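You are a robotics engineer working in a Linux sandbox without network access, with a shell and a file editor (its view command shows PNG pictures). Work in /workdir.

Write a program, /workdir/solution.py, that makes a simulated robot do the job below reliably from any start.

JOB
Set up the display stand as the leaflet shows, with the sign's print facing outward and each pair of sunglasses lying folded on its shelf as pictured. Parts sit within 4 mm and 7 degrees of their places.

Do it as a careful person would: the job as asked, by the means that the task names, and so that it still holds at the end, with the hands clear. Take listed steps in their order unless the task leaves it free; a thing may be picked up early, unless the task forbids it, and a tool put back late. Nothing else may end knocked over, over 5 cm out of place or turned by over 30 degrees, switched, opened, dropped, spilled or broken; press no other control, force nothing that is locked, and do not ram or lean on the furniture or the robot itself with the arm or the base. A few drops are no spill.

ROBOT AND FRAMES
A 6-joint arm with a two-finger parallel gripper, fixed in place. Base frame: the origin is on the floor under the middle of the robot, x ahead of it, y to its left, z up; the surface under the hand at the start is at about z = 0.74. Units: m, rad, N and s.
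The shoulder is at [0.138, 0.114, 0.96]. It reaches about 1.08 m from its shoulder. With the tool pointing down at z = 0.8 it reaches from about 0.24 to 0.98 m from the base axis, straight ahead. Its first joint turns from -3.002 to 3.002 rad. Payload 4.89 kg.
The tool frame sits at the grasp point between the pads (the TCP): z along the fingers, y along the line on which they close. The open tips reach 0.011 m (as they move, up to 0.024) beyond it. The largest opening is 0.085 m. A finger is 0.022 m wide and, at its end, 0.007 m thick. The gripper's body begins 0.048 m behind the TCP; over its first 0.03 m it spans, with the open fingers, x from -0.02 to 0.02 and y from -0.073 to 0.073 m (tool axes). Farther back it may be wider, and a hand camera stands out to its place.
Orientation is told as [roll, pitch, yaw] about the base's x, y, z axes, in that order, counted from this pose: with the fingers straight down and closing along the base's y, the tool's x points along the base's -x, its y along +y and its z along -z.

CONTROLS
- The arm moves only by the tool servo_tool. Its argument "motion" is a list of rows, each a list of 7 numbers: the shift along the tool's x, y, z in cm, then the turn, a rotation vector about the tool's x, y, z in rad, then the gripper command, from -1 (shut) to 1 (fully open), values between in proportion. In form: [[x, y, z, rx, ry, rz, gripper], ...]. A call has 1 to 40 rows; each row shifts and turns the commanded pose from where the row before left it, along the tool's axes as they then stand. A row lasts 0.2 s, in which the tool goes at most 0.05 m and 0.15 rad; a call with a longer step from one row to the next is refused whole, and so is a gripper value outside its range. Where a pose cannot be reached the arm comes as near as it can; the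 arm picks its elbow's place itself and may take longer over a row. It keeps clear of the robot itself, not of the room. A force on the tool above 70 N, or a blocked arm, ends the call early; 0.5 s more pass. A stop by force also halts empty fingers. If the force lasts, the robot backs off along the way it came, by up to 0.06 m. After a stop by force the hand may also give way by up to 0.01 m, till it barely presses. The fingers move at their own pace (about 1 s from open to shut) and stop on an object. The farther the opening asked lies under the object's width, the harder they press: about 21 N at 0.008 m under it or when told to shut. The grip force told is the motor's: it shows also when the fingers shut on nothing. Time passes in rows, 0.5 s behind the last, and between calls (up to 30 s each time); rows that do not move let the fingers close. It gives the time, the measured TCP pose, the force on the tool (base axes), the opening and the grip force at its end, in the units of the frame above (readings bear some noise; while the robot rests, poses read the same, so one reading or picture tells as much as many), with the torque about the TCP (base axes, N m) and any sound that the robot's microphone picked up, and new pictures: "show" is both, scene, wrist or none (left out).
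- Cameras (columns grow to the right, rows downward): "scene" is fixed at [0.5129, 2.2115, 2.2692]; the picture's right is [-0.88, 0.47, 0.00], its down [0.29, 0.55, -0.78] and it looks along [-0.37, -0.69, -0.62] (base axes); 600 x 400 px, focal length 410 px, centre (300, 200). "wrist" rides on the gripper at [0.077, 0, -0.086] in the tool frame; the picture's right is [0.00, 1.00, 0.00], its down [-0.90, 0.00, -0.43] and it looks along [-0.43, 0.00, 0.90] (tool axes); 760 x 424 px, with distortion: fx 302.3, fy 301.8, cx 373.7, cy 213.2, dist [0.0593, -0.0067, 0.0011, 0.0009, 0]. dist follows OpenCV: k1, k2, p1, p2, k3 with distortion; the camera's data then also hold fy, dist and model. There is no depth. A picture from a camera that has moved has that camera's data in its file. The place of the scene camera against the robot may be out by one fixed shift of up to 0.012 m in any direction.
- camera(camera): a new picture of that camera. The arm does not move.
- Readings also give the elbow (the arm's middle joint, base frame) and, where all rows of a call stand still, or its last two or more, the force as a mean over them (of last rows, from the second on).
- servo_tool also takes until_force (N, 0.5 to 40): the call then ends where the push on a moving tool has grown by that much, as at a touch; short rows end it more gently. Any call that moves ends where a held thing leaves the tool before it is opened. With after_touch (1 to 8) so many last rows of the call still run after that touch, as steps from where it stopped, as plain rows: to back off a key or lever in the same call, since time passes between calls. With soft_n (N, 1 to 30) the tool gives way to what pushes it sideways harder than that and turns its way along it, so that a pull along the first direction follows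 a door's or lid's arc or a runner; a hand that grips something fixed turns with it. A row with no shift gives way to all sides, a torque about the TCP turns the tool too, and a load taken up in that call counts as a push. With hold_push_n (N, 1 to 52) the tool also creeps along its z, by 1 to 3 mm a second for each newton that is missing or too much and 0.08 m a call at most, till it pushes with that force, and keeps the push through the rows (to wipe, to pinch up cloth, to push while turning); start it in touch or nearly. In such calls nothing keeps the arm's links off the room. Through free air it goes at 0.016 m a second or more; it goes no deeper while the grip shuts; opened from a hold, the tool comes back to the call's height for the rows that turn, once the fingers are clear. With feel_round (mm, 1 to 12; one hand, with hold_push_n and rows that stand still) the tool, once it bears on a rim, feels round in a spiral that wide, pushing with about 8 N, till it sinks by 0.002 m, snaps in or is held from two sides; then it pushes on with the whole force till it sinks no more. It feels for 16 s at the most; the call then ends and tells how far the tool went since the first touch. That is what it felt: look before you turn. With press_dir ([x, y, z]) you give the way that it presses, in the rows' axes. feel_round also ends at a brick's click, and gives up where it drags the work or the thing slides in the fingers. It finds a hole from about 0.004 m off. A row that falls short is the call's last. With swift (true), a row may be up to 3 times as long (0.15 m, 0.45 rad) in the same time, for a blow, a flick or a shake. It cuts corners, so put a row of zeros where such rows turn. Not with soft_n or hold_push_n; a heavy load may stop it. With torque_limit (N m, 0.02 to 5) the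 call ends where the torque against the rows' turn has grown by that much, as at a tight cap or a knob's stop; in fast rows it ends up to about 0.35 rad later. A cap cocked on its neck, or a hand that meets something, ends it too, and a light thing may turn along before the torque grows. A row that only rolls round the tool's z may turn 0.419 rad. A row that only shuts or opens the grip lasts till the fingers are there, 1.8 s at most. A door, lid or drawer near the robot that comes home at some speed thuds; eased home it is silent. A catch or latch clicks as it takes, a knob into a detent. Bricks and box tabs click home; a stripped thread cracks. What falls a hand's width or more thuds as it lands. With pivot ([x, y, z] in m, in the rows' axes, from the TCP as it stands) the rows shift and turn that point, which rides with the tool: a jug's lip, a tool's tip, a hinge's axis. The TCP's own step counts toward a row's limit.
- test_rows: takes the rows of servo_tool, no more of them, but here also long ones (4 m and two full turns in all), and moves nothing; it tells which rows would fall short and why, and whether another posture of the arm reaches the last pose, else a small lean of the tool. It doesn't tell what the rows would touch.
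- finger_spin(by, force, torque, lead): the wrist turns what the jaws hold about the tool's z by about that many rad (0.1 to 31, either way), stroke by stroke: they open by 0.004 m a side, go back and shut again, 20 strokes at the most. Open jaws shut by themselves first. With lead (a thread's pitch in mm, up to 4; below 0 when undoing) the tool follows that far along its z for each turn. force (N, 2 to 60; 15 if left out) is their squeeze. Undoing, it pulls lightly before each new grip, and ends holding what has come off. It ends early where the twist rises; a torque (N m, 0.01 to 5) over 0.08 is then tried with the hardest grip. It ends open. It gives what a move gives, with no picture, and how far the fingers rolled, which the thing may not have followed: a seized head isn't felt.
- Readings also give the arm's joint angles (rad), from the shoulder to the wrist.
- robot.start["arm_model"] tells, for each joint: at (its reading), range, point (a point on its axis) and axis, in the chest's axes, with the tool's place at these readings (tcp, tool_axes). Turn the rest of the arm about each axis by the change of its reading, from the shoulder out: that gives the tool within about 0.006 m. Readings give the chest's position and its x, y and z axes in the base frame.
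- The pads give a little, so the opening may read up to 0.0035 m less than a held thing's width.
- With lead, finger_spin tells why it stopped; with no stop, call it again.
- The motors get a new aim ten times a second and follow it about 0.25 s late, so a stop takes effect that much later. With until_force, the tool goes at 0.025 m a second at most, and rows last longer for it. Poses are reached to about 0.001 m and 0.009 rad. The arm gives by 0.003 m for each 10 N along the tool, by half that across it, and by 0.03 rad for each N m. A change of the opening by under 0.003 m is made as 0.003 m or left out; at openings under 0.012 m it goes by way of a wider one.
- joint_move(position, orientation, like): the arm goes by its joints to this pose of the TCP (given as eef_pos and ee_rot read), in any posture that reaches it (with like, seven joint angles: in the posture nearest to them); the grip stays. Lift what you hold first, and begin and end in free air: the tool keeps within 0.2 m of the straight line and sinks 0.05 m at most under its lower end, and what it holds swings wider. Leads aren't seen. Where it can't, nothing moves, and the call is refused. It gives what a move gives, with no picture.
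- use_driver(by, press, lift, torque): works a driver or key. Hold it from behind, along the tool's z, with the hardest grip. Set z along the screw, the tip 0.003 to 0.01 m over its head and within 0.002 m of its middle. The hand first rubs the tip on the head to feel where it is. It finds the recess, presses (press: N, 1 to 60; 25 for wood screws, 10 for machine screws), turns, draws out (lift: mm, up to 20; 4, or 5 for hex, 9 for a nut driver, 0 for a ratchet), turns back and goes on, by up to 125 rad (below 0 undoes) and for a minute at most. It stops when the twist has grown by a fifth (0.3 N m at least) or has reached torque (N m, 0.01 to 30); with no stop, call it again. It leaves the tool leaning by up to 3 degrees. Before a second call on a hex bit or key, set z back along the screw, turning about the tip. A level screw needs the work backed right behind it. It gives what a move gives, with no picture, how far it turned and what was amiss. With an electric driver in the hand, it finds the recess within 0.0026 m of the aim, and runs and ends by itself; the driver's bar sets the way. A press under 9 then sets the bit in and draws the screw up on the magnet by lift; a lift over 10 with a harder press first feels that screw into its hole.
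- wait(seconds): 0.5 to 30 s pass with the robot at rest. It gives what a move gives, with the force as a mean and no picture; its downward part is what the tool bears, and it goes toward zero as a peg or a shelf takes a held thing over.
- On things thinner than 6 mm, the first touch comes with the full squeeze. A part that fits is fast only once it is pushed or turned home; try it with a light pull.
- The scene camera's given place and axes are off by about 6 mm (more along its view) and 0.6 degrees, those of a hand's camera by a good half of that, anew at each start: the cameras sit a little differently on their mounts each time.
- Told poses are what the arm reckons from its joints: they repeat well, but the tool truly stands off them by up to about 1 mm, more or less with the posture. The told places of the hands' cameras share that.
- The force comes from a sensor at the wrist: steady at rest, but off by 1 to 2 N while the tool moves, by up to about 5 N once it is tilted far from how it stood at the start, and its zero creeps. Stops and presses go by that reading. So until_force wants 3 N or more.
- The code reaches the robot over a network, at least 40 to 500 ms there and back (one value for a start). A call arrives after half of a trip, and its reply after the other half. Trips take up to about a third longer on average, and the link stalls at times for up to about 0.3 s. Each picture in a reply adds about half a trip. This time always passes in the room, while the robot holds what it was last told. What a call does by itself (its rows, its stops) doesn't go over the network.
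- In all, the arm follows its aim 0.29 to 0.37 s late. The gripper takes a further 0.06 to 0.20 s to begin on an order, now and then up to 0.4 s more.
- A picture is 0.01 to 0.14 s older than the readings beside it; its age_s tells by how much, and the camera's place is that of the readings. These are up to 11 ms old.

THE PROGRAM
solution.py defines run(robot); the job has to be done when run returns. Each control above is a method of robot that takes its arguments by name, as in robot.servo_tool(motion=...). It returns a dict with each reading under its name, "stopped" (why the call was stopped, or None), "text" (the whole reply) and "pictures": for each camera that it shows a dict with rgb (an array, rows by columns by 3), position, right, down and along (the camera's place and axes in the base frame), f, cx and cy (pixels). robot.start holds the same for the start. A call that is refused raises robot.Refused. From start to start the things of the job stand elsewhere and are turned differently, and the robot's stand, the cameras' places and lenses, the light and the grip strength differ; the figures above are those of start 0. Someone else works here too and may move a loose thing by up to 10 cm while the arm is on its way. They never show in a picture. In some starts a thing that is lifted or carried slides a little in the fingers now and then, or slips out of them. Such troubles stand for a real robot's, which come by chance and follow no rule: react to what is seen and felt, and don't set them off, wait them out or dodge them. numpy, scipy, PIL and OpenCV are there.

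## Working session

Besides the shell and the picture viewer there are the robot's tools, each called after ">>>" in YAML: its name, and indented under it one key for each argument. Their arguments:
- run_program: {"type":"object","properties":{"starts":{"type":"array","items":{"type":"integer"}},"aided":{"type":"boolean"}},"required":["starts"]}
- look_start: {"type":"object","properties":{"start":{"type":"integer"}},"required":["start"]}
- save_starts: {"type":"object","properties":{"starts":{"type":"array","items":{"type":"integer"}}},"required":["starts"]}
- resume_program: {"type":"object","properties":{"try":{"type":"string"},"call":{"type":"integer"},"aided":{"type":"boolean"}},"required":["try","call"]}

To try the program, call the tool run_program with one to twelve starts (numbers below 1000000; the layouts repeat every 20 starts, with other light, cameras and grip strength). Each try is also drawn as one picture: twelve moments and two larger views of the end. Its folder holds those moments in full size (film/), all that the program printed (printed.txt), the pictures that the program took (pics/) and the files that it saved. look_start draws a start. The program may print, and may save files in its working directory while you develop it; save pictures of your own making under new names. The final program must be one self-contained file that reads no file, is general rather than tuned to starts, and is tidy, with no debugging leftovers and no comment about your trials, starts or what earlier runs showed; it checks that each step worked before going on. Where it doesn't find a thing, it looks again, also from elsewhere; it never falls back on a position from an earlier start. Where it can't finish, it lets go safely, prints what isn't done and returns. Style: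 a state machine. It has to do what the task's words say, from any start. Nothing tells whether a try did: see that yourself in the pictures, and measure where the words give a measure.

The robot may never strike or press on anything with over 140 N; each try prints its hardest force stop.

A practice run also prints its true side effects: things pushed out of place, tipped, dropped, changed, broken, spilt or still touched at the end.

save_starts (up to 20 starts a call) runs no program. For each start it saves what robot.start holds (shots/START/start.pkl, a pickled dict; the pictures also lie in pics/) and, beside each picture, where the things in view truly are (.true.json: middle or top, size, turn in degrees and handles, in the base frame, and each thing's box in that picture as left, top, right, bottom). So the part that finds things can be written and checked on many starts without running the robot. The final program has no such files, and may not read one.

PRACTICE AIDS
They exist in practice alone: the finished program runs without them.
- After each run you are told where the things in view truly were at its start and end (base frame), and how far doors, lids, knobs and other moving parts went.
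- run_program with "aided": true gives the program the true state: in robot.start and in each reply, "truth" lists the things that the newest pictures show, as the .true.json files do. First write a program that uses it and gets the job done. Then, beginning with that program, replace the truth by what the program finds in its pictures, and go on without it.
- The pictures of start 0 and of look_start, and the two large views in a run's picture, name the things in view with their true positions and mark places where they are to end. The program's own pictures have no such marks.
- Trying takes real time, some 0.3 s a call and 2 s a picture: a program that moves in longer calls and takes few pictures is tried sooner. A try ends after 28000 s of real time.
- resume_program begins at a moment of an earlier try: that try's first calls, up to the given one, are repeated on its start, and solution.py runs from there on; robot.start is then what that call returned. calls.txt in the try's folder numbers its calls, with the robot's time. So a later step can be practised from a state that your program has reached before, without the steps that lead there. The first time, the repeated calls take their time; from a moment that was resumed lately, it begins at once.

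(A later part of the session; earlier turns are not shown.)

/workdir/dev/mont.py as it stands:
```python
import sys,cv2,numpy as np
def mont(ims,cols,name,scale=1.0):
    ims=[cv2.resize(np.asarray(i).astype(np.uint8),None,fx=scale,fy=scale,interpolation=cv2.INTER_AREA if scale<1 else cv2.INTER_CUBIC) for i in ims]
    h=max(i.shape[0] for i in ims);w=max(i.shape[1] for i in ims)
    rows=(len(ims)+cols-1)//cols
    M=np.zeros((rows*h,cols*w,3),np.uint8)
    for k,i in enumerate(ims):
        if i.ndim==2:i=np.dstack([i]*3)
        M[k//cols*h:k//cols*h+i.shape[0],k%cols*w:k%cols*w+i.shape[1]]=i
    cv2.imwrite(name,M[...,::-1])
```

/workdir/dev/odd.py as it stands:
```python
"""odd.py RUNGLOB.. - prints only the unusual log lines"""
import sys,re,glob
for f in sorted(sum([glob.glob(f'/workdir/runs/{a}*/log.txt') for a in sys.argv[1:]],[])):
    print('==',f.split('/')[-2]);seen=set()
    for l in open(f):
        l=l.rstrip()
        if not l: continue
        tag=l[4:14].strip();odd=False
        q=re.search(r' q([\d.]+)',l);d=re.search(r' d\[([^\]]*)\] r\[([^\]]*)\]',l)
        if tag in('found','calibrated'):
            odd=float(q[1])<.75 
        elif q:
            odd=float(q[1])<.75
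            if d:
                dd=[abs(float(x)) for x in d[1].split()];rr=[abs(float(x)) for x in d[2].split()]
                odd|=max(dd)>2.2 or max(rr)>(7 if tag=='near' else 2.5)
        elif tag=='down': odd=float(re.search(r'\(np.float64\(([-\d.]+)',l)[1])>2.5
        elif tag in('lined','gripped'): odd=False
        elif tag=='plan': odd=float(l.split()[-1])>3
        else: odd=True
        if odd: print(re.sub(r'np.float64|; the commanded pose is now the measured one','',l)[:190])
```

>>> run_program:
  starts: [11,13,14,16,17,18,19,30]
  aided: true

```text
start 11: the program ran to its end; ended at 774 s after 373 calls; force stops 0; side effects: none; picture: runs/015_start11/film.png
truly, at the start (base frame, m): walnut display base middle [0.524, -0.307, 0.754], turned 28.0 degrees; short brass post middle [0.768, 0.021, 0.77], turned -137.0 degrees; white display shelf middle [0.677, -0.064, 0.756], turned -137.0 degrees; yellow sunglasses middle [0.405, -0.577, 0.763], turned -139.0 degrees; medium brass post middle [0.825, -0.04, 0.787], turned -137.0 degrees; white display shelf middle [0.733, -0.125, 0.756], turned -137.0 degrees; teal sunglasses middle [0.351, -0.515, 0.765], turned -139.0 degrees; tall brass post middle [0.881, -0.101, 0.805], turned -137.0 degrees; white display shelf middle [0.79, -0.186, 0.756], turned -137.0 degrees; pink sunglasses middle [0.296, -0.451, 0.763], turned -139.0 degrees; black name sign middle [0.259, -0.595, 0.776], turned 131.0 degrees; post tray middle [0.755, -0.105, 0.751], turned -137.0 degrees
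truly, at the end (base frame, m): walnut display base middle [0.524, -0.306, 0.754], turned 28.0 degrees; white display shelf middle [0.498, -0.377, 0.794], turned -152.0 degrees; yellow sunglasses middle [0.501, -0.38, 0.82], turned 28.0 degrees; medium brass post middle [0.571, -0.276, 0.79], turned -152.0 degrees; white display shelf middle [0.571, -0.276, 0.829], turned -152.0 degrees; teal sunglasses middle [0.574, -0.28, 0.857], turned 29.0 degrees; tall brass post middle [0.447, -0.281, 0.808], turned -152.0 degrees; white display shelf middle [0.447, -0.281, 0.864], turned -152.0 degrees; pink sunglasses middle [0.346, -0.436, 0.749], turned 118.0 degrees; black name sign middle [0.612, -0.329, 0.779], turned 28.0 degrees; post tray middle [0.733, -0.099, 0.751], turned -149.0 degrees
truly, parts that move: pink sunglasses outer arm turns from 0 (shut) to 86 (open) degrees: 0.7 at the start, 0.7 to 3.6 on the way, 3.6 at the end; teal sunglasses outer arm turns from 0 (shut) to 86 (open) degrees: -0 at the start, -0 to 0.3 on the way, -0 at the end; teal sunglasses inner arm turns from 0 (shut) to 86 (open) degrees: -0 at the start, -0 to 0.3 on the way, -0 at the end; yellow sunglasses inner arm turns from 0 (shut) to 86 (open) degrees: -0 at the start, -0 to 0.1 on the way, -0 at the end; pink sunglasses inner arm turns from 0 (shut) to 86 (open) degrees: -0 at the start, -0 to -0 on the way, -0 at the end; yellow sunglasses outer arm turns from 0 (shut) to 86 (open) degrees: 0.7 at the start, 0.2 to 1.1 on the way, 0.7 at the end
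Not done: pink sunglasses

start 13: the program ran to its end; ended at 554 s after 241 calls; force stops 0; side effects: none; picture: runs/015_start13/film.png
truly, at the start (base frame, m): walnut display base middle [0.485, -0.348, 0.754], turned 138.0 degrees; short brass post middle [0.694, 0.021, 0.77], turned -135.0 degrees; white display shelf middle [0.605, -0.068, 0.756], turned -135.0 degrees; yellow sunglasses middle [0.347, -0.558, 0.763], turned -132.0 degrees; medium brass post middle [0.752, -0.038, 0.787], turned -135.0 degrees; white display shelf middle [0.634, -0.14, 0.756], turned 43.0 degrees; teal sunglasses middle [0.287, -0.502, 0.765], turned -133.0 degrees; tall brass post middle [0.811, -0.097, 0.805], turned -135.0 degrees; white display shelf middle [0.723, -0.185, 0.756], turned -135.0 degrees; pink sunglasses middle [0.226, -0.445, 0.763], turned -132.0 degrees; black name sign middle [0.204, -0.591, 0.776], turned 137.0 degrees; post tray middle [0.685, -0.105, 0.751], turned -135.0 degrees
truly, at the end (base frame, m): walnut display base middle [0.486, -0.348, 0.754], turned 138.0 degrees; white display shelf middle [0.441, -0.314, 0.829], turned 139.0 degrees; yellow sunglasses middle [0.563, -0.344, 0.82], turned 139.0 degrees; medium brass post middle [0.441, -0.314, 0.79], turned -131.0 degrees; white display shelf middle [0.489, -0.429, 0.864], turned -41.0 degrees; teal sunglasses middle [0.446, -0.311, 0.857], turned 139.0 degrees; tall brass post middle [0.489, -0.429, 0.808], turned -132.0 degrees; white display shelf middle [0.561, -0.348, 0.794], turned 138.0 degrees; pink sunglasses middle [0.493, -0.426, 0.89], turned 139.0 degrees; black name sign middle [0.478, -0.258, 0.779], turned 138.0 degrees; teal sunglasses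 inner arm middle [0.445, -0.324, 0.844], turned to -0.0 degrees (shut 0.0, open 86.0); pink sunglasses inner arm middle [0.489, -0.435, 0.879], turned to -0.0 degrees (shut 0.0, open 86.0); pink sunglasses outer arm middle [0.484, -0.431, 0.875], turned to 0.6 degrees (shut 0.0, open 86.0); teal sunglasses outer arm middle [0.433, -0.314, 0.84], turned to -0.0 degrees (shut 0.0, open 86.0); yellow sunglasses inner arm middle [0.559, -0.354, 0.809], turned to -0.0 degrees (shut 0.0, open 86.0); display leaflet middle [0.65, -0.561, 0.873], turned -144.0 degrees
truly, parts that move: pink sunglasses inner arm turns from 0 (shut) to 86 (open) degrees: -0 at the start, -0 to 0.1 on the way, -0 at the end; teal sunglasses inner arm turns from 0 (shut) to 86 (open) degrees: -0 at the start, -0 to 0.3 on the way, -0 at the end; teal sunglasses outer arm turns from 0 (shut) to 86 (open) degrees: -0 at the start, -0 to 0.3 on the way, -0 at the end; yellow sunglasses outer arm turns from 0 (shut) to 86 (open) degrees: 0.7 at the start, 0.7 to 0.7 on the way, 0.7 at the end; pink sunglasses outer arm turns from 0 (shut) to 86 (open) degrees: 0.7 at the start, 0.6 to 0.7 on the way, 0.6 at the end; yellow sunglasses inner arm turns from 0 (shut) to 86 (open) degrees: -0 at the start, -0 to 0.1 on the way, -0 at the end

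start 14: the program ran to its end; ended at 517 s after 235 calls; force stops 0; side effects: none; picture: runs/015_start14/film.png
truly, at the start (base frame, m): walnut display base middle [0.381, -0.319, 0.754], turned -129.0 degrees; short brass post middle [0.588, -0.002, 0.77], turned -135.0 degrees; white display shelf middle [0.5, -0.09, 0.756], turned -135.0 degrees; yellow sunglasses middle [0.221, -0.603, 0.763], turned -146.0 degrees; medium brass post middle [0.647, -0.06, 0.787], turned -135.0 degrees; white display shelf middle [0.559, -0.149, 0.756], turned -135.0 degrees; teal sunglasses middle [0.176, -0.534, 0.765], turned -147.0 degrees; tall brass post middle [0.706, -0.119, 0.805], turned -135.0 degrees; white display shelf middle [0.618, -0.207, 0.756], turned -135.0 degrees; pink sunglasses middle [0.13, -0.464, 0.763], turned -146.0 degrees; black name sign middle [0.074, -0.601, 0.776], turned 123.0 degrees; display leaflet middle [0.599, -0.515, 0.873], turned -131.0 degrees; post tray middle [0.58, -0.127, 0.751], turned -135.0 degrees; yellow sunglasses outer arm middle [0.224, -0.613, 0.748], turned to 0.7 degrees (shut 0.0, open 86.0); sample tray middle [0.151, -0.55, 0.749], turned -147.0 degrees
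truly, at the end (base frame, m): walnut display base middle [0.381, -0.319, 0.754], turned -130.0 degrees; white display shelf middle [0.378, -0.244, 0.794], turned 50.0 degrees; yellow sunglasses middle [0.374, -0.241, 0.82], turned -130.0 degrees; white display shelf middle [0.349, -0.364, 0.829], turned 51.0 degrees; teal sunglasses middle [0.346, -0.36, 0.857], turned -129.0 degrees; tall brass post middle [0.462, -0.313, 0.808], turned -130.0 degrees; white display shelf middle [0.462, -0.312, 0.864], turned 50.0 degrees; pink sunglasses middle [0.458, -0.31, 0.89], turned -130.0 degrees; black name sign middle [0.291, -0.33, 0.779], turned -129.0 degrees; pink sunglasses outer arm middle [0.463, -0.319, 0.875], turned to 0.6 degrees (shut 0.0, open 86.0); teal sunglasses inner arm middle [0.359, -0.361, 0.844], turned to -0.0 degrees (shut 0.0, open 86.0); teal sunglasses outer arm middle [0.349, -0.372, 0.84], turned to -0.0 degrees (shut 0.0, open 86.0); yellow sunglasses inner arm middle [0.384, -0.245, 0.809], turned to -0.0 degrees (shut 0.0, open 86.0); yellow sunglasses outer arm middle [0.379, -0.25, 0.805], turned to 0.7 degrees (shut 0.0, open 86.0); display leaflet middle [0.599, -0.515, 0.873], turned -131.0 degrees; post tray middle [0.58, -0.127, 0.751], turned -135.0 degrees
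truly, parts that move: yellow sunglasses outer arm turns from 0 (shut) to 86 (open) degrees: 0.7 at the start, 0.3 to 1.1 on the way, 0.7 at the end; teal sunglasses inner arm turns from 0 (shut) to 86 (open) degrees: -0 at the start, -0 to 0.2 on the way, -0 at the end; pink sunglasses inner arm turns from 0 (shut) to 86 (open) degrees: -0 at the start, -0 to 0.1 on the way, -0 at the end; teal sunglasses outer arm turns from 0 (shut) to 86 (open) degrees: -0 at the start, -0 to 0.2 on the way, -0 at the end; pink sunglasses outer arm turns from 0 (shut) to 86 (open) degrees: 0.7 at the start, 0.4 to 1 on the way, 0.6 at the end; yellow sunglasses inner arm turns from 0 (shut) to 86 (open) degrees: -0 at the start, -0 to 0.1 on the way, -0 at the end

start 16: the program ran to its end; ended at 657 s after 270 calls; force stops 0; side effects: none; picture: runs/015_start16/film.png
truly, at the start (base frame, m): walnut display base middle [0.479, -0.316, 0.754], turned 94.0 degrees; white display shelf middle [0.605, -0.068, 0.756], turned -135.0 degrees; yellow sunglasses middle [0.354, -0.553, 0.763], turned -135.0 degrees; medium brass post middle [0.752, -0.038, 0.787], turned -135.0 degrees; white display shelf middle [0.664, -0.127, 0.756], turned -135.0 degrees; teal sunglasses middle [0.296, -0.494, 0.765], turned -135.0 degrees; tall brass post middle [0.811, -0.097, 0.805], turned -135.0 degrees; white display shelf middle [0.728, -0.174, 0.756], turned 38.0 degrees; pink sunglasses middle [0.237, -0.435, 0.763], turned -135.0 degrees; black name sign middle [0.21, -0.581, 0.776], turned 135.0 degrees; teal sunglasses inner arm middle [0.309, -0.496, 0.752], turned to -0.0 degrees (shut 0.0, open 86.0); teal sunglasses outer arm middle [0.298, -0.507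, 0.748], turned to -0.0 degrees (shut 0.0, open 86.0); sample tray middle [0.275, -0.515, 0.749], turned -135.0 degrees; yellow sunglasses inner arm middle [0.364, -0.557, 0.752], turned to -0.0 degrees (shut 0.0, open 86.0); yellow sunglasses outer arm middle [0.359, -0.562, 0.748], turned to 0.7 degrees (shut 0.0, open 86.0)
truly, at the end (base frame, m): walnut display base middle [0.479, -0.316, 0.754], turned 94.0 degrees; white display shelf middle [0.471, -0.26, 0.829], turned 94.0 degrees; yellow sunglasses middle [0.538, -0.367, 0.82], turned 94.0 degrees; white display shelf middle [0.425, -0.376, 0.864], turned 94.0 degrees; teal sunglasses middle [0.476, -0.26, 0.857], turned 94.0 degrees; white display shelf middle [0.533, -0.369, 0.794], turned -86.0 degrees; pink sunglasses middle [0.431, -0.376, 0.89], turned 95.0 degrees; black name sign middle [0.537, -0.245, 0.779], turned 94.0 degrees; post tray middle [0.685, -0.105, 0.751], turned -135.0 degrees; teal sunglasses outer arm middle [0.466, -0.253, 0.84], turned to -0.0 degrees (shut 0.0, open 86.0)
truly, parts that move: teal sunglasses inner arm turns from 0 (shut) to 86 (open) degrees: -0 at the start, -0 to 0.3 on the way, -0 at the end; teal sunglasses outer arm turns from 0 (shut) to 86 (open) degrees: -0 at the start, -0 to 0.3 on the way, -0 at the end; yellow sunglasses inner arm turns from 0 (shut) to 86 (open) degrees: -0 at the start, -0 to 0.1 on the way, -0 at the end; yellow sunglasses outer arm turns from 0 (shut) to 86 (open) degrees: 0.7 at the start, 0.7 to 0.7 on the way, 0.7 at the end; pink sunglasses inner arm turns from 0 (shut) to 86 (open) degrees: -0 at the start, -0 to 0.1 on the way, -0 at the end; pink sunglasses outer arm turns from 0 (shut) to 86 (open) degrees: 0.7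 at the start, 0.7 to 0.7 on the way, 0.7 at the end
Not done: sign

start 17: the program ran to its end; ended at 551 s after 219 calls; force stops 0; side effects: none; picture: runs/015_start17/film.png
truly, at the start (base frame, m): walnut display base middle [0.454, -0.312, 0.754], turned 51.0 degrees; white display shelf middle [0.546, -0.057, 0.756], turned -137.0 degrees; yellow sunglasses middle [0.277, -0.554, 0.763], turned -138.0 degrees; white display shelf middle [0.603, -0.118, 0.756], turned -137.0 degrees; teal sunglasses middle [0.223, -0.492, 0.765], turned -139.0 degrees; tall brass post middle [0.751, -0.093, 0.805], turned -137.0 degrees; white display shelf middle [0.659, -0.178, 0.756], turned -137.0 degrees; pink sunglasses middle [0.167, -0.43, 0.763], turned -138.0 degrees; black name sign middle [0.131, -0.573, 0.776], turned 131.0 degrees; sample tray middle [0.2, -0.512, 0.749], turned -139.0 degrees; pink sunglasses inner arm middle [0.176, -0.435, 0.752], turned to -0.0 degrees (shut 0.0, open 86.0); teal sunglasses inner arm middle [0.235, -0.495, 0.752], turned to -0.0 degrees (shut 0.0, open 86.0); yellow sunglasses inner arm middle [0.286, -0.56, 0.752], turned to -0.0 degrees (shut 0.0, open 86.0); yellow sunglasses outer arm middle [0.281, -0.563, 0.748], turned to 0.7 degrees (shut 0.0, open 86.0)
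truly, at the end (base frame, m): walnut display base middle [0.454, -0.312, 0.754], turned 51.0 degrees; white display shelf middle [0.457, -0.387, 0.794], turned 51.0 degrees; yellow sunglasses middle [0.462, -0.389, 0.82], turned 51.0 degrees; white display shelf middle [0.486, -0.266, 0.829], turned 51.0 degrees; teal sunglasses middle [0.489, -0.268, 0.857], turned 51.0 degrees; white display shelf middle [0.374, -0.319, 0.864], turned -129.0 degrees; pink sunglasses middle [0.377, -0.321, 0.89], turned 51.0 degrees; black name sign middle [0.544, -0.299, 0.779], turned 51.0 degrees; teal sunglasses inner arm middle [0.477, -0.268, 0.844], turned to -0.0 degrees (shut 0.0, open 86.0); pink sunglasses inner arm middle [0.367, -0.317, 0.879], turned to -0.0 degrees (shut 0.0, open 86.0); teal sunglasses outer arm middle [0.487, -0.256, 0.84], turned to -0.0 degrees (shut 0.0, open 86.0); yellow sunglasses inner arm middle [0.452, -0.385, 0.809], turned to -0.0 degrees (shut 0.0, open 86.0); yellow sunglasses outer arm middle [0.456, -0.38, 0.805], turned to 0.7 degrees (shut 0.0, open 86.0); display leaflet middle [0.608, -0.511, 0.873], turned -133.0 degrees; post tray middle [0.625, -0.097, 0.751], turned -137.0 degrees
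truly, parts that move: pink sunglasses inner arm turns from 0 (shut) to 86 (open) degrees: -0 at the start, -0 to 0.1 on the way, -0 at the end; teal sunglasses inner arm turns from 0 (shut) to 86 (open) degrees: -0 at the start, -0 to 0.3 on the way, -0 at the end; yellow sunglasses inner arm turns from 0 (shut) to 86 (open) degrees: -0 at the start, -0 to 0.1 on the way, -0 at the end; yellow sunglasses outer arm turns from 0 (shut) to 86 (open) degrees: 0.7 at the start, 0.2 to 1.1 on the way, 0.7 at the end; pink sunglasses outer arm turns from 0 (shut) to 86 (open) degrees: 0.7 at the start, 0.7 to 0.7 on the way, 0.7 at the end; teal sunglasses outer arm turns from 0 (shut) to 86 (open) degrees: -0 at the start, -0 to 0.3 on the way, -0 at the end

start 18: the program ran to its end; ended at 22 s after 10 calls; force stops 0; side effects: none; picture: runs/015_start18/film.png
truly, at the start (base frame, m): walnut display base middle [0.467, -0.357, 0.754], turned -135.0 degrees; short brass post middle [0.671, -0.006, 0.77], turned -141.0 degrees; white display shelf middle [0.574, -0.085, 0.756], turned -141.0 degrees; yellow sunglasses middle [0.299, -0.619, 0.763], turned -144.0 degrees; medium brass post middle [0.724, -0.07, 0.787], turned -141.0 degrees; white display shelf middle [0.64, -0.135, 0.756], turned -132.0 degrees; teal sunglasses middle [0.251, -0.553, 0.765], turned -144.0 degrees; tall brass post middle [0.776, -0.134, 0.805], turned -141.0 degrees; white display shelf middle [0.679, -0.213, 0.756], turned -141.0 degrees; pink sunglasses middle [0.202, -0.485, 0.763], turned -144.0 degrees; black name sign middle [0.152, -0.624, 0.776], turned 126.0 degrees; post tray middle [0.65, -0.13, 0.751], turned -141.0 degrees
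truly, at the end (base frame, m): walnut display base middle [0.467, -0.357, 0.754], turned -135.0 degrees; short brass post middle [0.671, -0.006, 0.77], turned -141.0 degrees; white display shelf middle [0.574, -0.085, 0.756], turned -141.0 degrees; yellow sunglasses middle [0.299, -0.619, 0.763], turned -144.0 degrees; medium brass post middle [0.724, -0.07, 0.787], turned -141.0 degrees; white display shelf middle [0.64, -0.135, 0.756], turned -132.0 degrees; teal sunglasses middle [0.251, -0.553, 0.765], turned -144.0 degrees; tall brass post middle [0.776, -0.134, 0.805], turned -141.0 degrees; white display shelf middle [0.679, -0.213, 0.756], turned -141.0 degrees; pink sunglasses middle [0.202, -0.485, 0.763], turned -144.0 degrees; black name sign middle [0.152, -0.624, 0.776], turned 126.0 degrees; post tray middle [0.65, -0.13, 0.751], turned -141.0 degrees
Not done: short post, medium post, tall post, sign, shelf for the short post, shelf for the medium post, shelf for the tall post, yellow sunglasses, teal sunglasses, pink sunglasses

start 19: the program ran to its end; ended at 715 s after 320 calls; force stops 0; side effects: none; picture: runs/015_start19/film.png
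truly, at the start (base frame, m): walnut display base middle [0.512, -0.241, 0.754], turned 128.0 degrees; short brass post middle [0.765, 0.089, 0.77], turned -138.0 degrees; white display shelf middle [0.672, 0.006, 0.756], turned -138.0 degrees; yellow sunglasses middle [0.404, -0.484, 0.763], turned -141.0 degrees; medium brass post middle [0.82, 0.028, 0.787], turned -138.0 degrees; white display shelf middle [0.711, -0.081, 0.756], turned 32.0 degrees; teal sunglasses middle [0.353, -0.419, 0.765], turned -142.0 degrees; tall brass post middle [0.876, -0.034, 0.805], turned -138.0 degrees; white display shelf middle [0.783, -0.117, 0.756], turned -138.0 degrees; pink sunglasses middle [0.301, -0.354, 0.763], turned -141.0 degrees; black name sign middle [0.258, -0.495, 0.776], turned 128.0 degrees; teal sunglasses outer arm middle [0.353, -0.432, 0.748], turned to -0.0 degrees (shut 0.0, open 86.0); pink sunglasses inner arm middle [0.31, -0.359, 0.752], turned to -0.0 degrees (shut 0.0, open 86.0); yellow sunglasses outer arm middle [0.408, -0.493, 0.748], turned to 0.7 degrees (shut 0.0, open 86.0); sample tray middle [0.33, -0.438, 0.749], turned -142.0 degrees; display leaflet middle [0.821, -0.398, 0.873], turned -144.0 degrees
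truly, at the end (base frame, m): walnut display base middle [0.512, -0.241, 0.754], turned 128.0 degrees; white display shelf middle [0.586, -0.254, 0.794], turned 128.0 degrees; yellow sunglasses middle [0.59, -0.251, 0.82], turned 129.0 degrees; medium brass post middle [0.474, -0.2, 0.79], turned -141.0 degrees; white display shelf middle [0.474, -0.199, 0.829], turned -51.0 degrees; teal sunglasses middle [0.477, -0.198, 0.857], turned 128.0 degrees; white display shelf middle [0.501, -0.321, 0.864], turned 129.0 degrees; pink sunglasses middle [0.505, -0.318, 0.89], turned 129.0 degrees; black name sign middle [0.52, -0.151, 0.779], turned 128.0 degrees; post tray middle [0.75, -0.036, 0.751], turned -138.0 degrees
truly, parts that move: teal sunglasses outer arm turns from 0 (shut) to 86 (open) degrees: -0 at the start, -0 to 0.2 on the way, -0 at the end; pink sunglasses inner arm turns from 0 (shut) to 86 (open) degrees: -0 at the start, -0 to 0.1 on the way, -0 at the end; yellow sunglasses outer arm turns from 0 (shut) to 86 (open) degrees: 0.7 at the start, 0.2 to 1.2 on the way, 0.7 at the end; yellow sunglasses inner arm turns from 0 (shut) to 86 (open) degrees: -0 at the start, -0 to -0 on the way, -0 at the end; teal sunglasses inner arm turns from 0 (shut) to 86 (open) degrees: -0 at the start, -0 to 0.2 on the way, -0 at the end; pink sunglasses outer arm turns from 0 (shut) to 86 (open) degrees: 0.7 at the start, 0.7 to 0.7 on the way, 0.7 at the end
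Not done: sign

start 30: the program ran to its end; ended at 492 s after 223 calls; force stops 0; side effects: none; picture: runs/015_start30/film.png
truly, at the start (base frame, m): walnut display base middle [0.427, -0.332, 0.754], turned -59.0 degrees; short brass post middle [0.658, -0.015, 0.77], turned -135.0 degrees; white display shelf middle [0.57, -0.103, 0.756], turned -135.0 degrees; yellow sunglasses middle [0.32, -0.584, 0.763], turned -136.0 degrees; medium brass post middle [0.717, -0.074, 0.787], turned -135.0 degrees; white display shelf middle [0.629, -0.162, 0.756], turned -135.0 degrees; teal sunglasses middle [0.263, -0.525, 0.765], turned -136.0 degrees; tall brass post middle [0.776, -0.132, 0.805], turned -135.0 degrees; white display shelf middle [0.687, -0.221, 0.756], turned -135.0 degrees; pink sunglasses middle [0.204, -0.465, 0.763], turned -136.0 degrees; black name sign middle [0.175, -0.61, 0.776], turned 134.0 degrees; post tray middle [0.65, -0.141, 0.751], turned -135.0 degrees
truly, at the end (base frame, m): walnut display base middle [0.427, -0.332, 0.754], turned -59.0 degrees; white display shelf middle [0.355, -0.309, 0.794], turned 121.0 degrees; yellow sunglasses middle [0.352, -0.314, 0.82], turned -60.0 degrees; white display shelf middle [0.459, -0.378, 0.829], turned 121.0 degrees; teal sunglasses middle [0.454, -0.38, 0.857], turned -59.0 degrees; white display shelf middle [0.448, -0.254, 0.864], turned 120.0 degrees; pink sunglasses middle [0.444, -0.256, 0.89], turned -60.0 degrees; black name sign middle [0.407, -0.42, 0.779], turned -59.0 degrees; pink sunglasses inner arm middle [0.452, -0.248, 0.879], turned to -0.0 degrees (shut 0.0, open 86.0); pink sunglasses outer arm middle [0.454, -0.254, 0.875],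 turned to 0.7 degrees (shut 0.0, open 86.0); teal sunglasses inner arm middle [0.458, -0.368, 0.844], turned to -0.0 degrees (shut 0.0, open 86.0); teal sunglasses outer arm middle [0.466, -0.382, 0.84], turned to -0.0 degrees (shut 0.0, open 86.0); yellow sunglasses inner arm middle [0.359, -0.306, 0.809], turned to -0.0 degrees (shut 0.0, open 86.0); yellow sunglasses outer arm middle [0.362, -0.311, 0.805], turned to 0.7 degrees (shut 0.0, open 86.0); post tray middle [0.65, -0.141, 0.751], turned -135.0 degrees; display leaflet middle [0.702, -0.513, 0.873], turned -121.0 degrees
truly, parts that move: teal sunglasses outer arm turns from 0 (shut) to 86 (open) degrees: -0 at the start, -0 to -0 on the way, -0 at the end; pink sunglasses outer arm turns from 0 (shut) to 86 (open) degrees: 0.7 at the start, 0.3 to 1 on the way, 0.7 at the end; teal sunglasses inner arm turns from 0 (shut) to 86 (open) degrees: -0 at the start, -0 to -0 on the way, -0 at the end; pink sunglasses inner arm turns from 0 (shut) to 86 (open) degrees: -0 at the start, -0 to 0.1 on the way, -0 at the end; yellow sunglasses outer arm turns from 0 (shut) to 86 (open) degrees: 0.7 at the start, 0.4 to 1.1 on the way, 0.7 at the end; yellow sunglasses inner arm turns from 0 (shut) to 86 (open) degrees: -0 at the start, -0 to 0.1 on the way, -0 at the end
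```

```bash
cd /workdir; python3 dev/odd.py 015_start11 | cut -c1-170
```

```text
== 015_start11
 32 near       short pos q0.74 s0.64 d[-0.  -0.2 -1. ] r[ 0.   0.  -3.7] E[ 1.5 -1.6 -1. ] -7 t0
 37 held       short pos q0.11 s0.41 d[-0.3 -0.4 -0.4] r[ 0.2  0.1 -0. ] E[ 2.  -0.9 -0.1] -1 t2
 37   wide     short pos q0.45 s0.50 d[-0.2 -0.2 14. ] r[ 0.3 -0.5 -0.1] E[  1.8  -0.6 -14.6] -1 t2
 37 PUT BACK   short pos
 53 !! None REACH
 54 near       short pos q0.00 s0.50 d[0. 0. 0.] r[0. 0. 0.] E[ -71.1 -255.8    0.2] 12 t0
 55 !! None REACH
 57 !! None REACH
 61 !! None REACH
 65 !! None REACH
 67 !! None REACH
 69 !! None REACH
 71 !! None REACH
 73 !! None REACH
 75 !! None REACH
 77 !! None REACH
 78 found      sign     q0.71 s0.28 at [ 0.6449 -0.3204  0.7789] yaw -166.4 E[-439.6 -176.3    2.9] 63 t0 merit 0.52 slant 0
 79 !! None REACH
 81 !! None REACH
 83 !! None REACH
 85 !! None REACH
 87 !! None REACH
 89 !! None REACH
 91 !! None REACH
 93 !! None REACH
 95 !! None REACH
 97 !! None REACH
116 held       short pos q0.24 s0.48 d[ 0.2 -0.6  0.1] r[ 0.3  0.  -0.1] E[ 0.5 -1.7  0.4] -1 t2
116   wide     short pos q0.41 s0.66 d[-0.5  0.3 14.1] r[ 0.  -0.6 -0. ] E[  1.   -0.8 -13.6] -1 t2
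116 PUT BACK   short pos
153 near       medium po q1.00 s0.62 d[-4.7 -4.3 -0.1] r[  0.    0.  -13.2] E[-0.3 -0.8  0.6] -2 t0
173 near       tall post q1.00 s0.65 d[-11.1  -8.9  -0.1] r[0.  0.  3.6] E[ 0.1 -1.6  0.1] 3 t0
193 near       sign     q0.97 s0.53 d[-2.5  2.4 -1. ] r[0. 0. 1.] E[ 1.8  1.6 -1.2] 0 t0
214 near       sh-short  q0.48 s0.77 d[ 5.3 -8.  -0.1] r[ 0.   0.  -5.3] E[ -0.  -25.4   1.5] -0 t0
244 near       sh-medium q1.00 s0.84 d[-11.7   5.5  -1.1] r[ 0.   0.  -5.5] E[ 0.9 -1.   0.6] -0 t0
261 near       sh-tall p q0.69 s0.84 d[-6.3  8.3 -1.8] r[ 0.   0.  -5.7] E[14.5 -1.6  0.1] -0 t0
263 near       sh-tall p q0.88 s0.84 d[-12.9  -7.1   1.3] r[0.  0.  0.1] E[-0.2 -0.9  1.4] -0 t0
268 held       sh-tall p q0.88 s0.70 d[0.3 0.1 2.8] r[0.  0.  0.1] E[-0.6 -0.9  1. ] -1 t0
270 held       sh-tall p q0.90 s0.70 d[0.4 0.1 2.8] r[ 0.1 -0.1  0. ] E[-0.5 -0.8  1.8] 0 t0
287 held       yellow su q0.91 s0.73 d[-0.4  0.4 -0. ] r[-4.1 -0.2 -0. ] E[-0.3 -0.3  1.9] 0 t2
302 held       teal sung q0.74 s0.55 d[ 0.3 -1.1 -0.4] r[ 1.   0.5 -0.1] E[1.4 0.3 2.8] -0 t0
320 !! stopped in row 15: the held thing left the tool
320 LOST       pink sung
```

View /workdir/runs/015_start11/film.png

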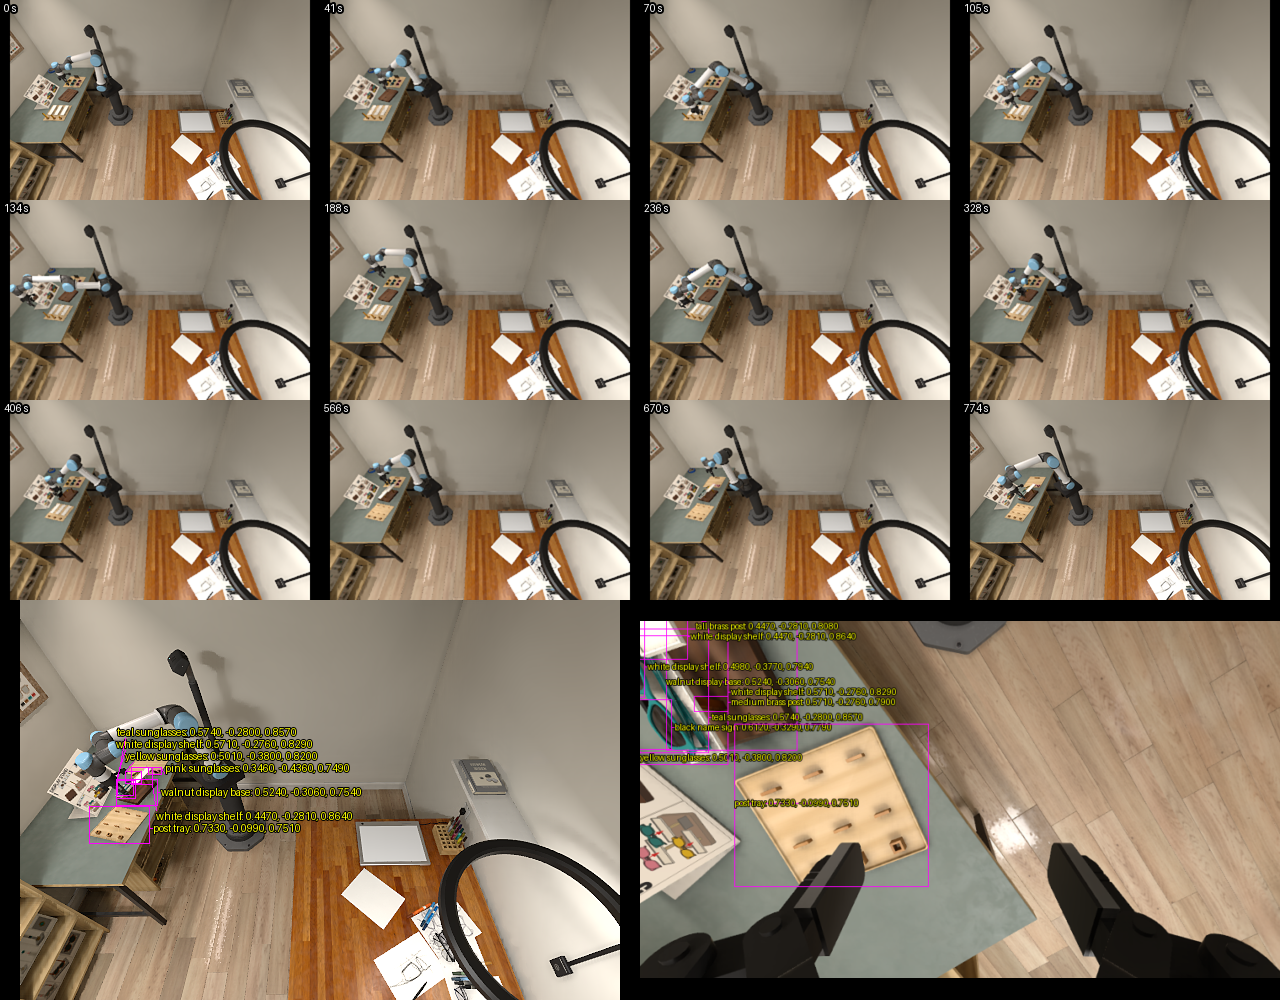

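```bash
cd /workdir && grep -v REACH runs/015_start11/log.txt | sed -n '1,52p' | cut -c1-150; tail -12 runs/015_start11/log.txt | cut -c1-150;  SC=1.5 CROP=1 COLS=4 python3 dev/replay.py 015_start11 32:near 34:between 37:held 116:held
```

```text
 27 calibrated base     q0.95 s0.00 at [ 0.524  -0.3084  0.7548] yaw 28.3 E[-0.6 -1.3  0.8] 0 t0 
 27 found      yellow su q0.95 s1.00 at [ 0.4047 -0.578   0.7635] yaw -138.8 E[0.9 0.6 0.5] 0 t1 merit 0.75 slant 0
 27 found      teal sung q0.92 s1.00 at [ 0.351  -0.5156  0.7649] yaw -139.1 E[ 0.4  0.4 -0.1] -0 t0 merit 0.78 slant 0
 27 found      pink sung q0.98 s1.00 at [ 0.2957 -0.4525  0.7636] yaw -138.8 E[1.2 0.9 0.6] 0 t1 merit 0.82 slant 0
 27 found      sh-short  q0.92 s1.00 at [ 0.6777 -0.0651  0.757 ] yaw 42.9 E[-0.2 -1.3  1. ] -0 t0 merit 0.88 slant 0
 27 found      sh-medium q0.87 s1.00 at [ 0.7346 -0.1263  0.7571] yaw 42.8 E[ 0.3 -2.   1.1] -0 t0 merit 0.83 slant 0
 27 found      sh-tall p q0.84 s1.00 at [ 0.7922 -0.1876  0.7565] yaw 42.6 E[ 0.5 -2.6  0.5] -0 t0 merit 0.79 slant 0
 27 found      sign     q0.93 s0.57 at [ 0.2585 -0.596   0.7762] yaw 131.1 E[-0.4  1.   0.2] 0 t0 merit 0.78 slant 0
 27 found      tall post q1.00 s0.65 at [ 0.8829 -0.102   0.8049] yaw 27.4 E[ 1.2 -1.7 -0.1] -16 t0 merit 0.68 slant 0
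 27 found      medium po q1.00 s0.62 at [ 0.8256 -0.0409  0.7875] yaw 17.6 merit 0.81 slant 0
 27 found      short pos q0.82 s0.50 at [0.7691 0.0201 0.77  ] yaw 35.6 merit 0.71 slant 0
 27 plan       short pos 0.2
 30 near       short pos q1.00 s0.50 d[ 1.1  0.8 -0. ] r[0.  0.  4.4] E[ 1.6 -1.5  0. ] -3 t0 
 32 near       short pos q0.74 s0.64 d[-0.  -0.2 -1. ] r[ 0.   0.  -3.7] E[ 1.5 -1.6 -1. ] -7 t0 
 34 between    short pos q0.76 s0.64 d[0.1 0.1 0.3] r[0.  0.  0.7] E[ 1.5 -1.6 -0.7] -6 t0 
 35 gripped    short pos (0.0123, 41.2, [-0.4, 2.2, 1.3])
 37 held       short pos q0.11 s0.41 d[-0.3 -0.4 -0.4] r[ 0.2  0.1 -0. ] E[ 2.  -0.9 -0.1] -1 t2 
 37   wide     short pos q0.45 s0.50 d[-0.2 -0.2 14. ] r[ 0.3 -0.5 -0.1] E[  1.8  -0.6 -14.6] -1 t2 
 37 PUT BACK   short pos 
 51 found      short pos q1.00 s0.50 at [ 0.9149 -0.2025  0.7702] yaw 48.6 E[ -71.1 -255.8    0.2] 12 t0 merit 0.78 slant 0
 51 plan       short pos 0.4
 54 near       short pos q0.00 s0.50 d[0. 0. 0.] r[0. 0. 0.] E[ -71.1 -255.8    0.2] 12 t0 
 78 stand      base     q0.98 s0.73 d[ 0.9  1.3 -0. ] r[ 0.   0.  -0.1] E[ 0.8 -0.5  0.7] 0 t0 
 78 found      sh-short  q1.00 s1.00 at [ 0.7704 -0.1885  0.7558] yaw 37.3 E[-0.8  0.  -0.2] 0 t0 merit 0.96 slant 0
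 78 found      sh-medium q0.99 s1.00 at [ 0.7194 -0.1218  0.7552] yaw 37.2 E[-0.9 -0.2 -0.8] 0 t0 merit 0.95 slant 0
 78 found      sh-tall p q0.95 s0.89 at [ 0.6698 -0.0554  0.7558] yaw 37.2 E[-0.4 -0.2 -0.2] 0 t0 merit 0.89 slant 0
 78 found      sign     q0.71 s0.28 at [ 0.6449 -0.3204  0.7789] yaw -166.4 E[-439.6 -176.3    2.9] 63 t0 merit 0.52 slant 0
 78 found      tall post q0.99 s0.81 at [ 0.8706 -0.1125  0.8049] yaw 36.2 E[ 0.2 -0.8 -0.1] -1 t0 merit 0.83 slant 0
 78 found      medium po q0.94 s0.62 at [ 0.8201 -0.0464  0.7874] yaw 40.2 E[-0.2 -0.4  0.4] 3 t0 merit 0.86 slant 0
 92 stand      base     q1.00 s0.64 d[ 0.3  0.2 -0.1] r[0. 0. 0.] E[ 1.1 -0.4  0.7] 0 t0 
 92 found      sh-short  q1.00 s1.00 at [ 0.7198 -0.1215  0.7554] yaw 37.3 E[-0.4 -0.3 -0.6] 0 t0 merit 0.96 slant 0
 92 found      sh-medium q1.00 s1.00 at [ 0.7707 -0.1881  0.7559] yaw 37.3 E[-0.3  0.1 -0.1] 0 t0 merit 0.96 slant 0
 92 found      sh-tall p q0.79 s0.95 at [ 0.6694 -0.0547  0.7552] yaw 37.5 E[-0.3  0.5 -0.8] 0 t0 merit 0.76 slant 0
 92 found      tall post q0.99 s0.75 at [ 0.8704 -0.113   0.805 ] yaw 35.2 E[-0.2 -1.   0. ] -2 t0 merit 0.86 slant 0
 92 found      medium po q0.90 s0.62 at [ 0.82   -0.0462  0.7875] yaw 40.2 E[-0.2 -0.2  0.5] 3 t0 merit 0.83 slant 0
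106 stand      base     q0.98 s1.00 d[-0.8 -1.2 -0.1] r[0.  0.  0.1] E[-0.1 -1.1  0.6] 0 t0 
106 found      yellow su q0.96 s0.88 at [ 0.4051 -0.5793  0.7631] yaw -138.7 E[1.4 1.8 0.1] 0 t1 merit 0.73 slant 0
106 found      teal sung q0.97 s1.00 at [ 0.3511 -0.5165  0.7647] yaw -138.9 E[ 1.   1.2 -0.3] 0 t0 merit 0.80 slant 0
106 found      pink sung q0.93 s1.00 at [ 0.296  -0.4529  0.7636] yaw -138.3 E[1.2 1.4 0.6] 1 t1 merit 0.73 slant 0
106 found      sh-short  q0.91 s1.00 at [ 0.7714 -0.1881  0.7579] yaw 37.3 E[ 0.3 -0.3  1.9] 0 t0 merit 0.87 slant 0
106 found      sh-medium q0.91 s1.00 at [ 0.721  -0.1219  0.7577] yaw 37.2 E[ 0.3 -1.3  1.7] 0 t0 merit 0.86 slant 0
106 found      sh-tall p q0.84 s1.00 at [ 0.6711 -0.0556  0.7576] yaw 37.2 E[ 0.5 -1.2  1.6] 0 t0 merit 0.80 slant 0
106 found      sign     q1.00 s0.57 at [ 0.2591 -0.5972  0.7758] yaw 130.5 E[-1.7  1.3 -0.2] -0 t0 merit 0.75 slant 0
106 found      tall post q1.00 s0.65 at [ 0.8701 -0.1134  0.8052] yaw 30.7 E[-0.7 -1.2  0.2] -6 t0 merit 0.89 slant 0
106 found      medium po q0.93 s0.65 at [ 0.8199 -0.0466  0.7878] yaw 41.9 merit 0.85 slant 0
106 found      short pos q1.00 s0.50 at [0.7715 0.0198 0.77  ] yaw 34.4 E[ 1.1 -1.   0. ] -3 t0 merit 0.89 slant 0
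106 plan       short pos 0.2
109 near       short pos q1.00 s0.50 d[ 0.5 -0.1 -0.1] r[0.  0.  0.1] E[ 1.4 -1.4 -0. ] -3 t0 
111 near       short pos q0.90 s0.64 d[-0.4 -0.   0.1] r[ 0.   0.  -3.2] E[ 1.1 -1.1  0.1] -6 t0 
113 between    short pos q0.92 s0.64 d[-0.   0.   0.2] r[0.  0.  0.2] E[ 1.1 -1.   0.3] -6 t0 
114 gripped    short pos (0.0123, 40.6, [0.1, 0.4, 0.6])
116 held       short pos q0.24 s0.48 d[ 0.2 -0.6  0.1] r[ 0.3  0.  -0.1] E[ 0.5 -1.7  0.4] -1 t2 
309 placed     teal sung q1.00 s1.00 d[-0.2 -0.5 -0.9] r[0.8 0.  0.2] E[-0.1 -0.9  0.8] -1 t0 
309 plan       pink sung 0.8
312 near       pink sung q0.96 s0.70 d[-1.   0.3  1. ] r[ 0.   0.  -0.5] E[1.8 0.5 1.6] 0 t1 
314 near       pink sung q0.97 s1.00 d[ 0.1 -0.1  0.4] r[0.  0.  0.2] E[1.8 0.6 1.9] 0 t1 
316 between    pink sung q0.91 s1.00 d[-0.1 -0.   0.1] r[0. 0. 0.] E[1.9 0.6 2. ] 0 t1 
317 gripped    pink sung (0.0411, 39.6, [0.9, 0.3, 1.0])
319 held       pink sung q0.92 s0.77 d[-0.1 -0.1  0.2] r[ 1.8 -1.3 -0.1] E[1.4 1.  1.6] -0 t1 
320 !! stopped in row 15: the held thing left the tool; the commanded pose is now the measured one 
320 LOST       pink sung 
344 stand      base     q0.86 s0.56 d[-0.3 -0.2 -0.1] r[ 0.   0.  -0.1] E[-0.1 -0.7  1.1] 0 t0 
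358 stand      base     q0.88 s0.56 d[ 0.1  0.1 -0.2] r[ 0.  0. -0.] E[ 0.  -0.7  0.9] 0 t0 
372 stand      base     q0.88 s0.56 d[ 0.1  0.1 -0.1] r[0. 0. 0.] E[ 0.1 -0.6  0.8] 0 t0 
```

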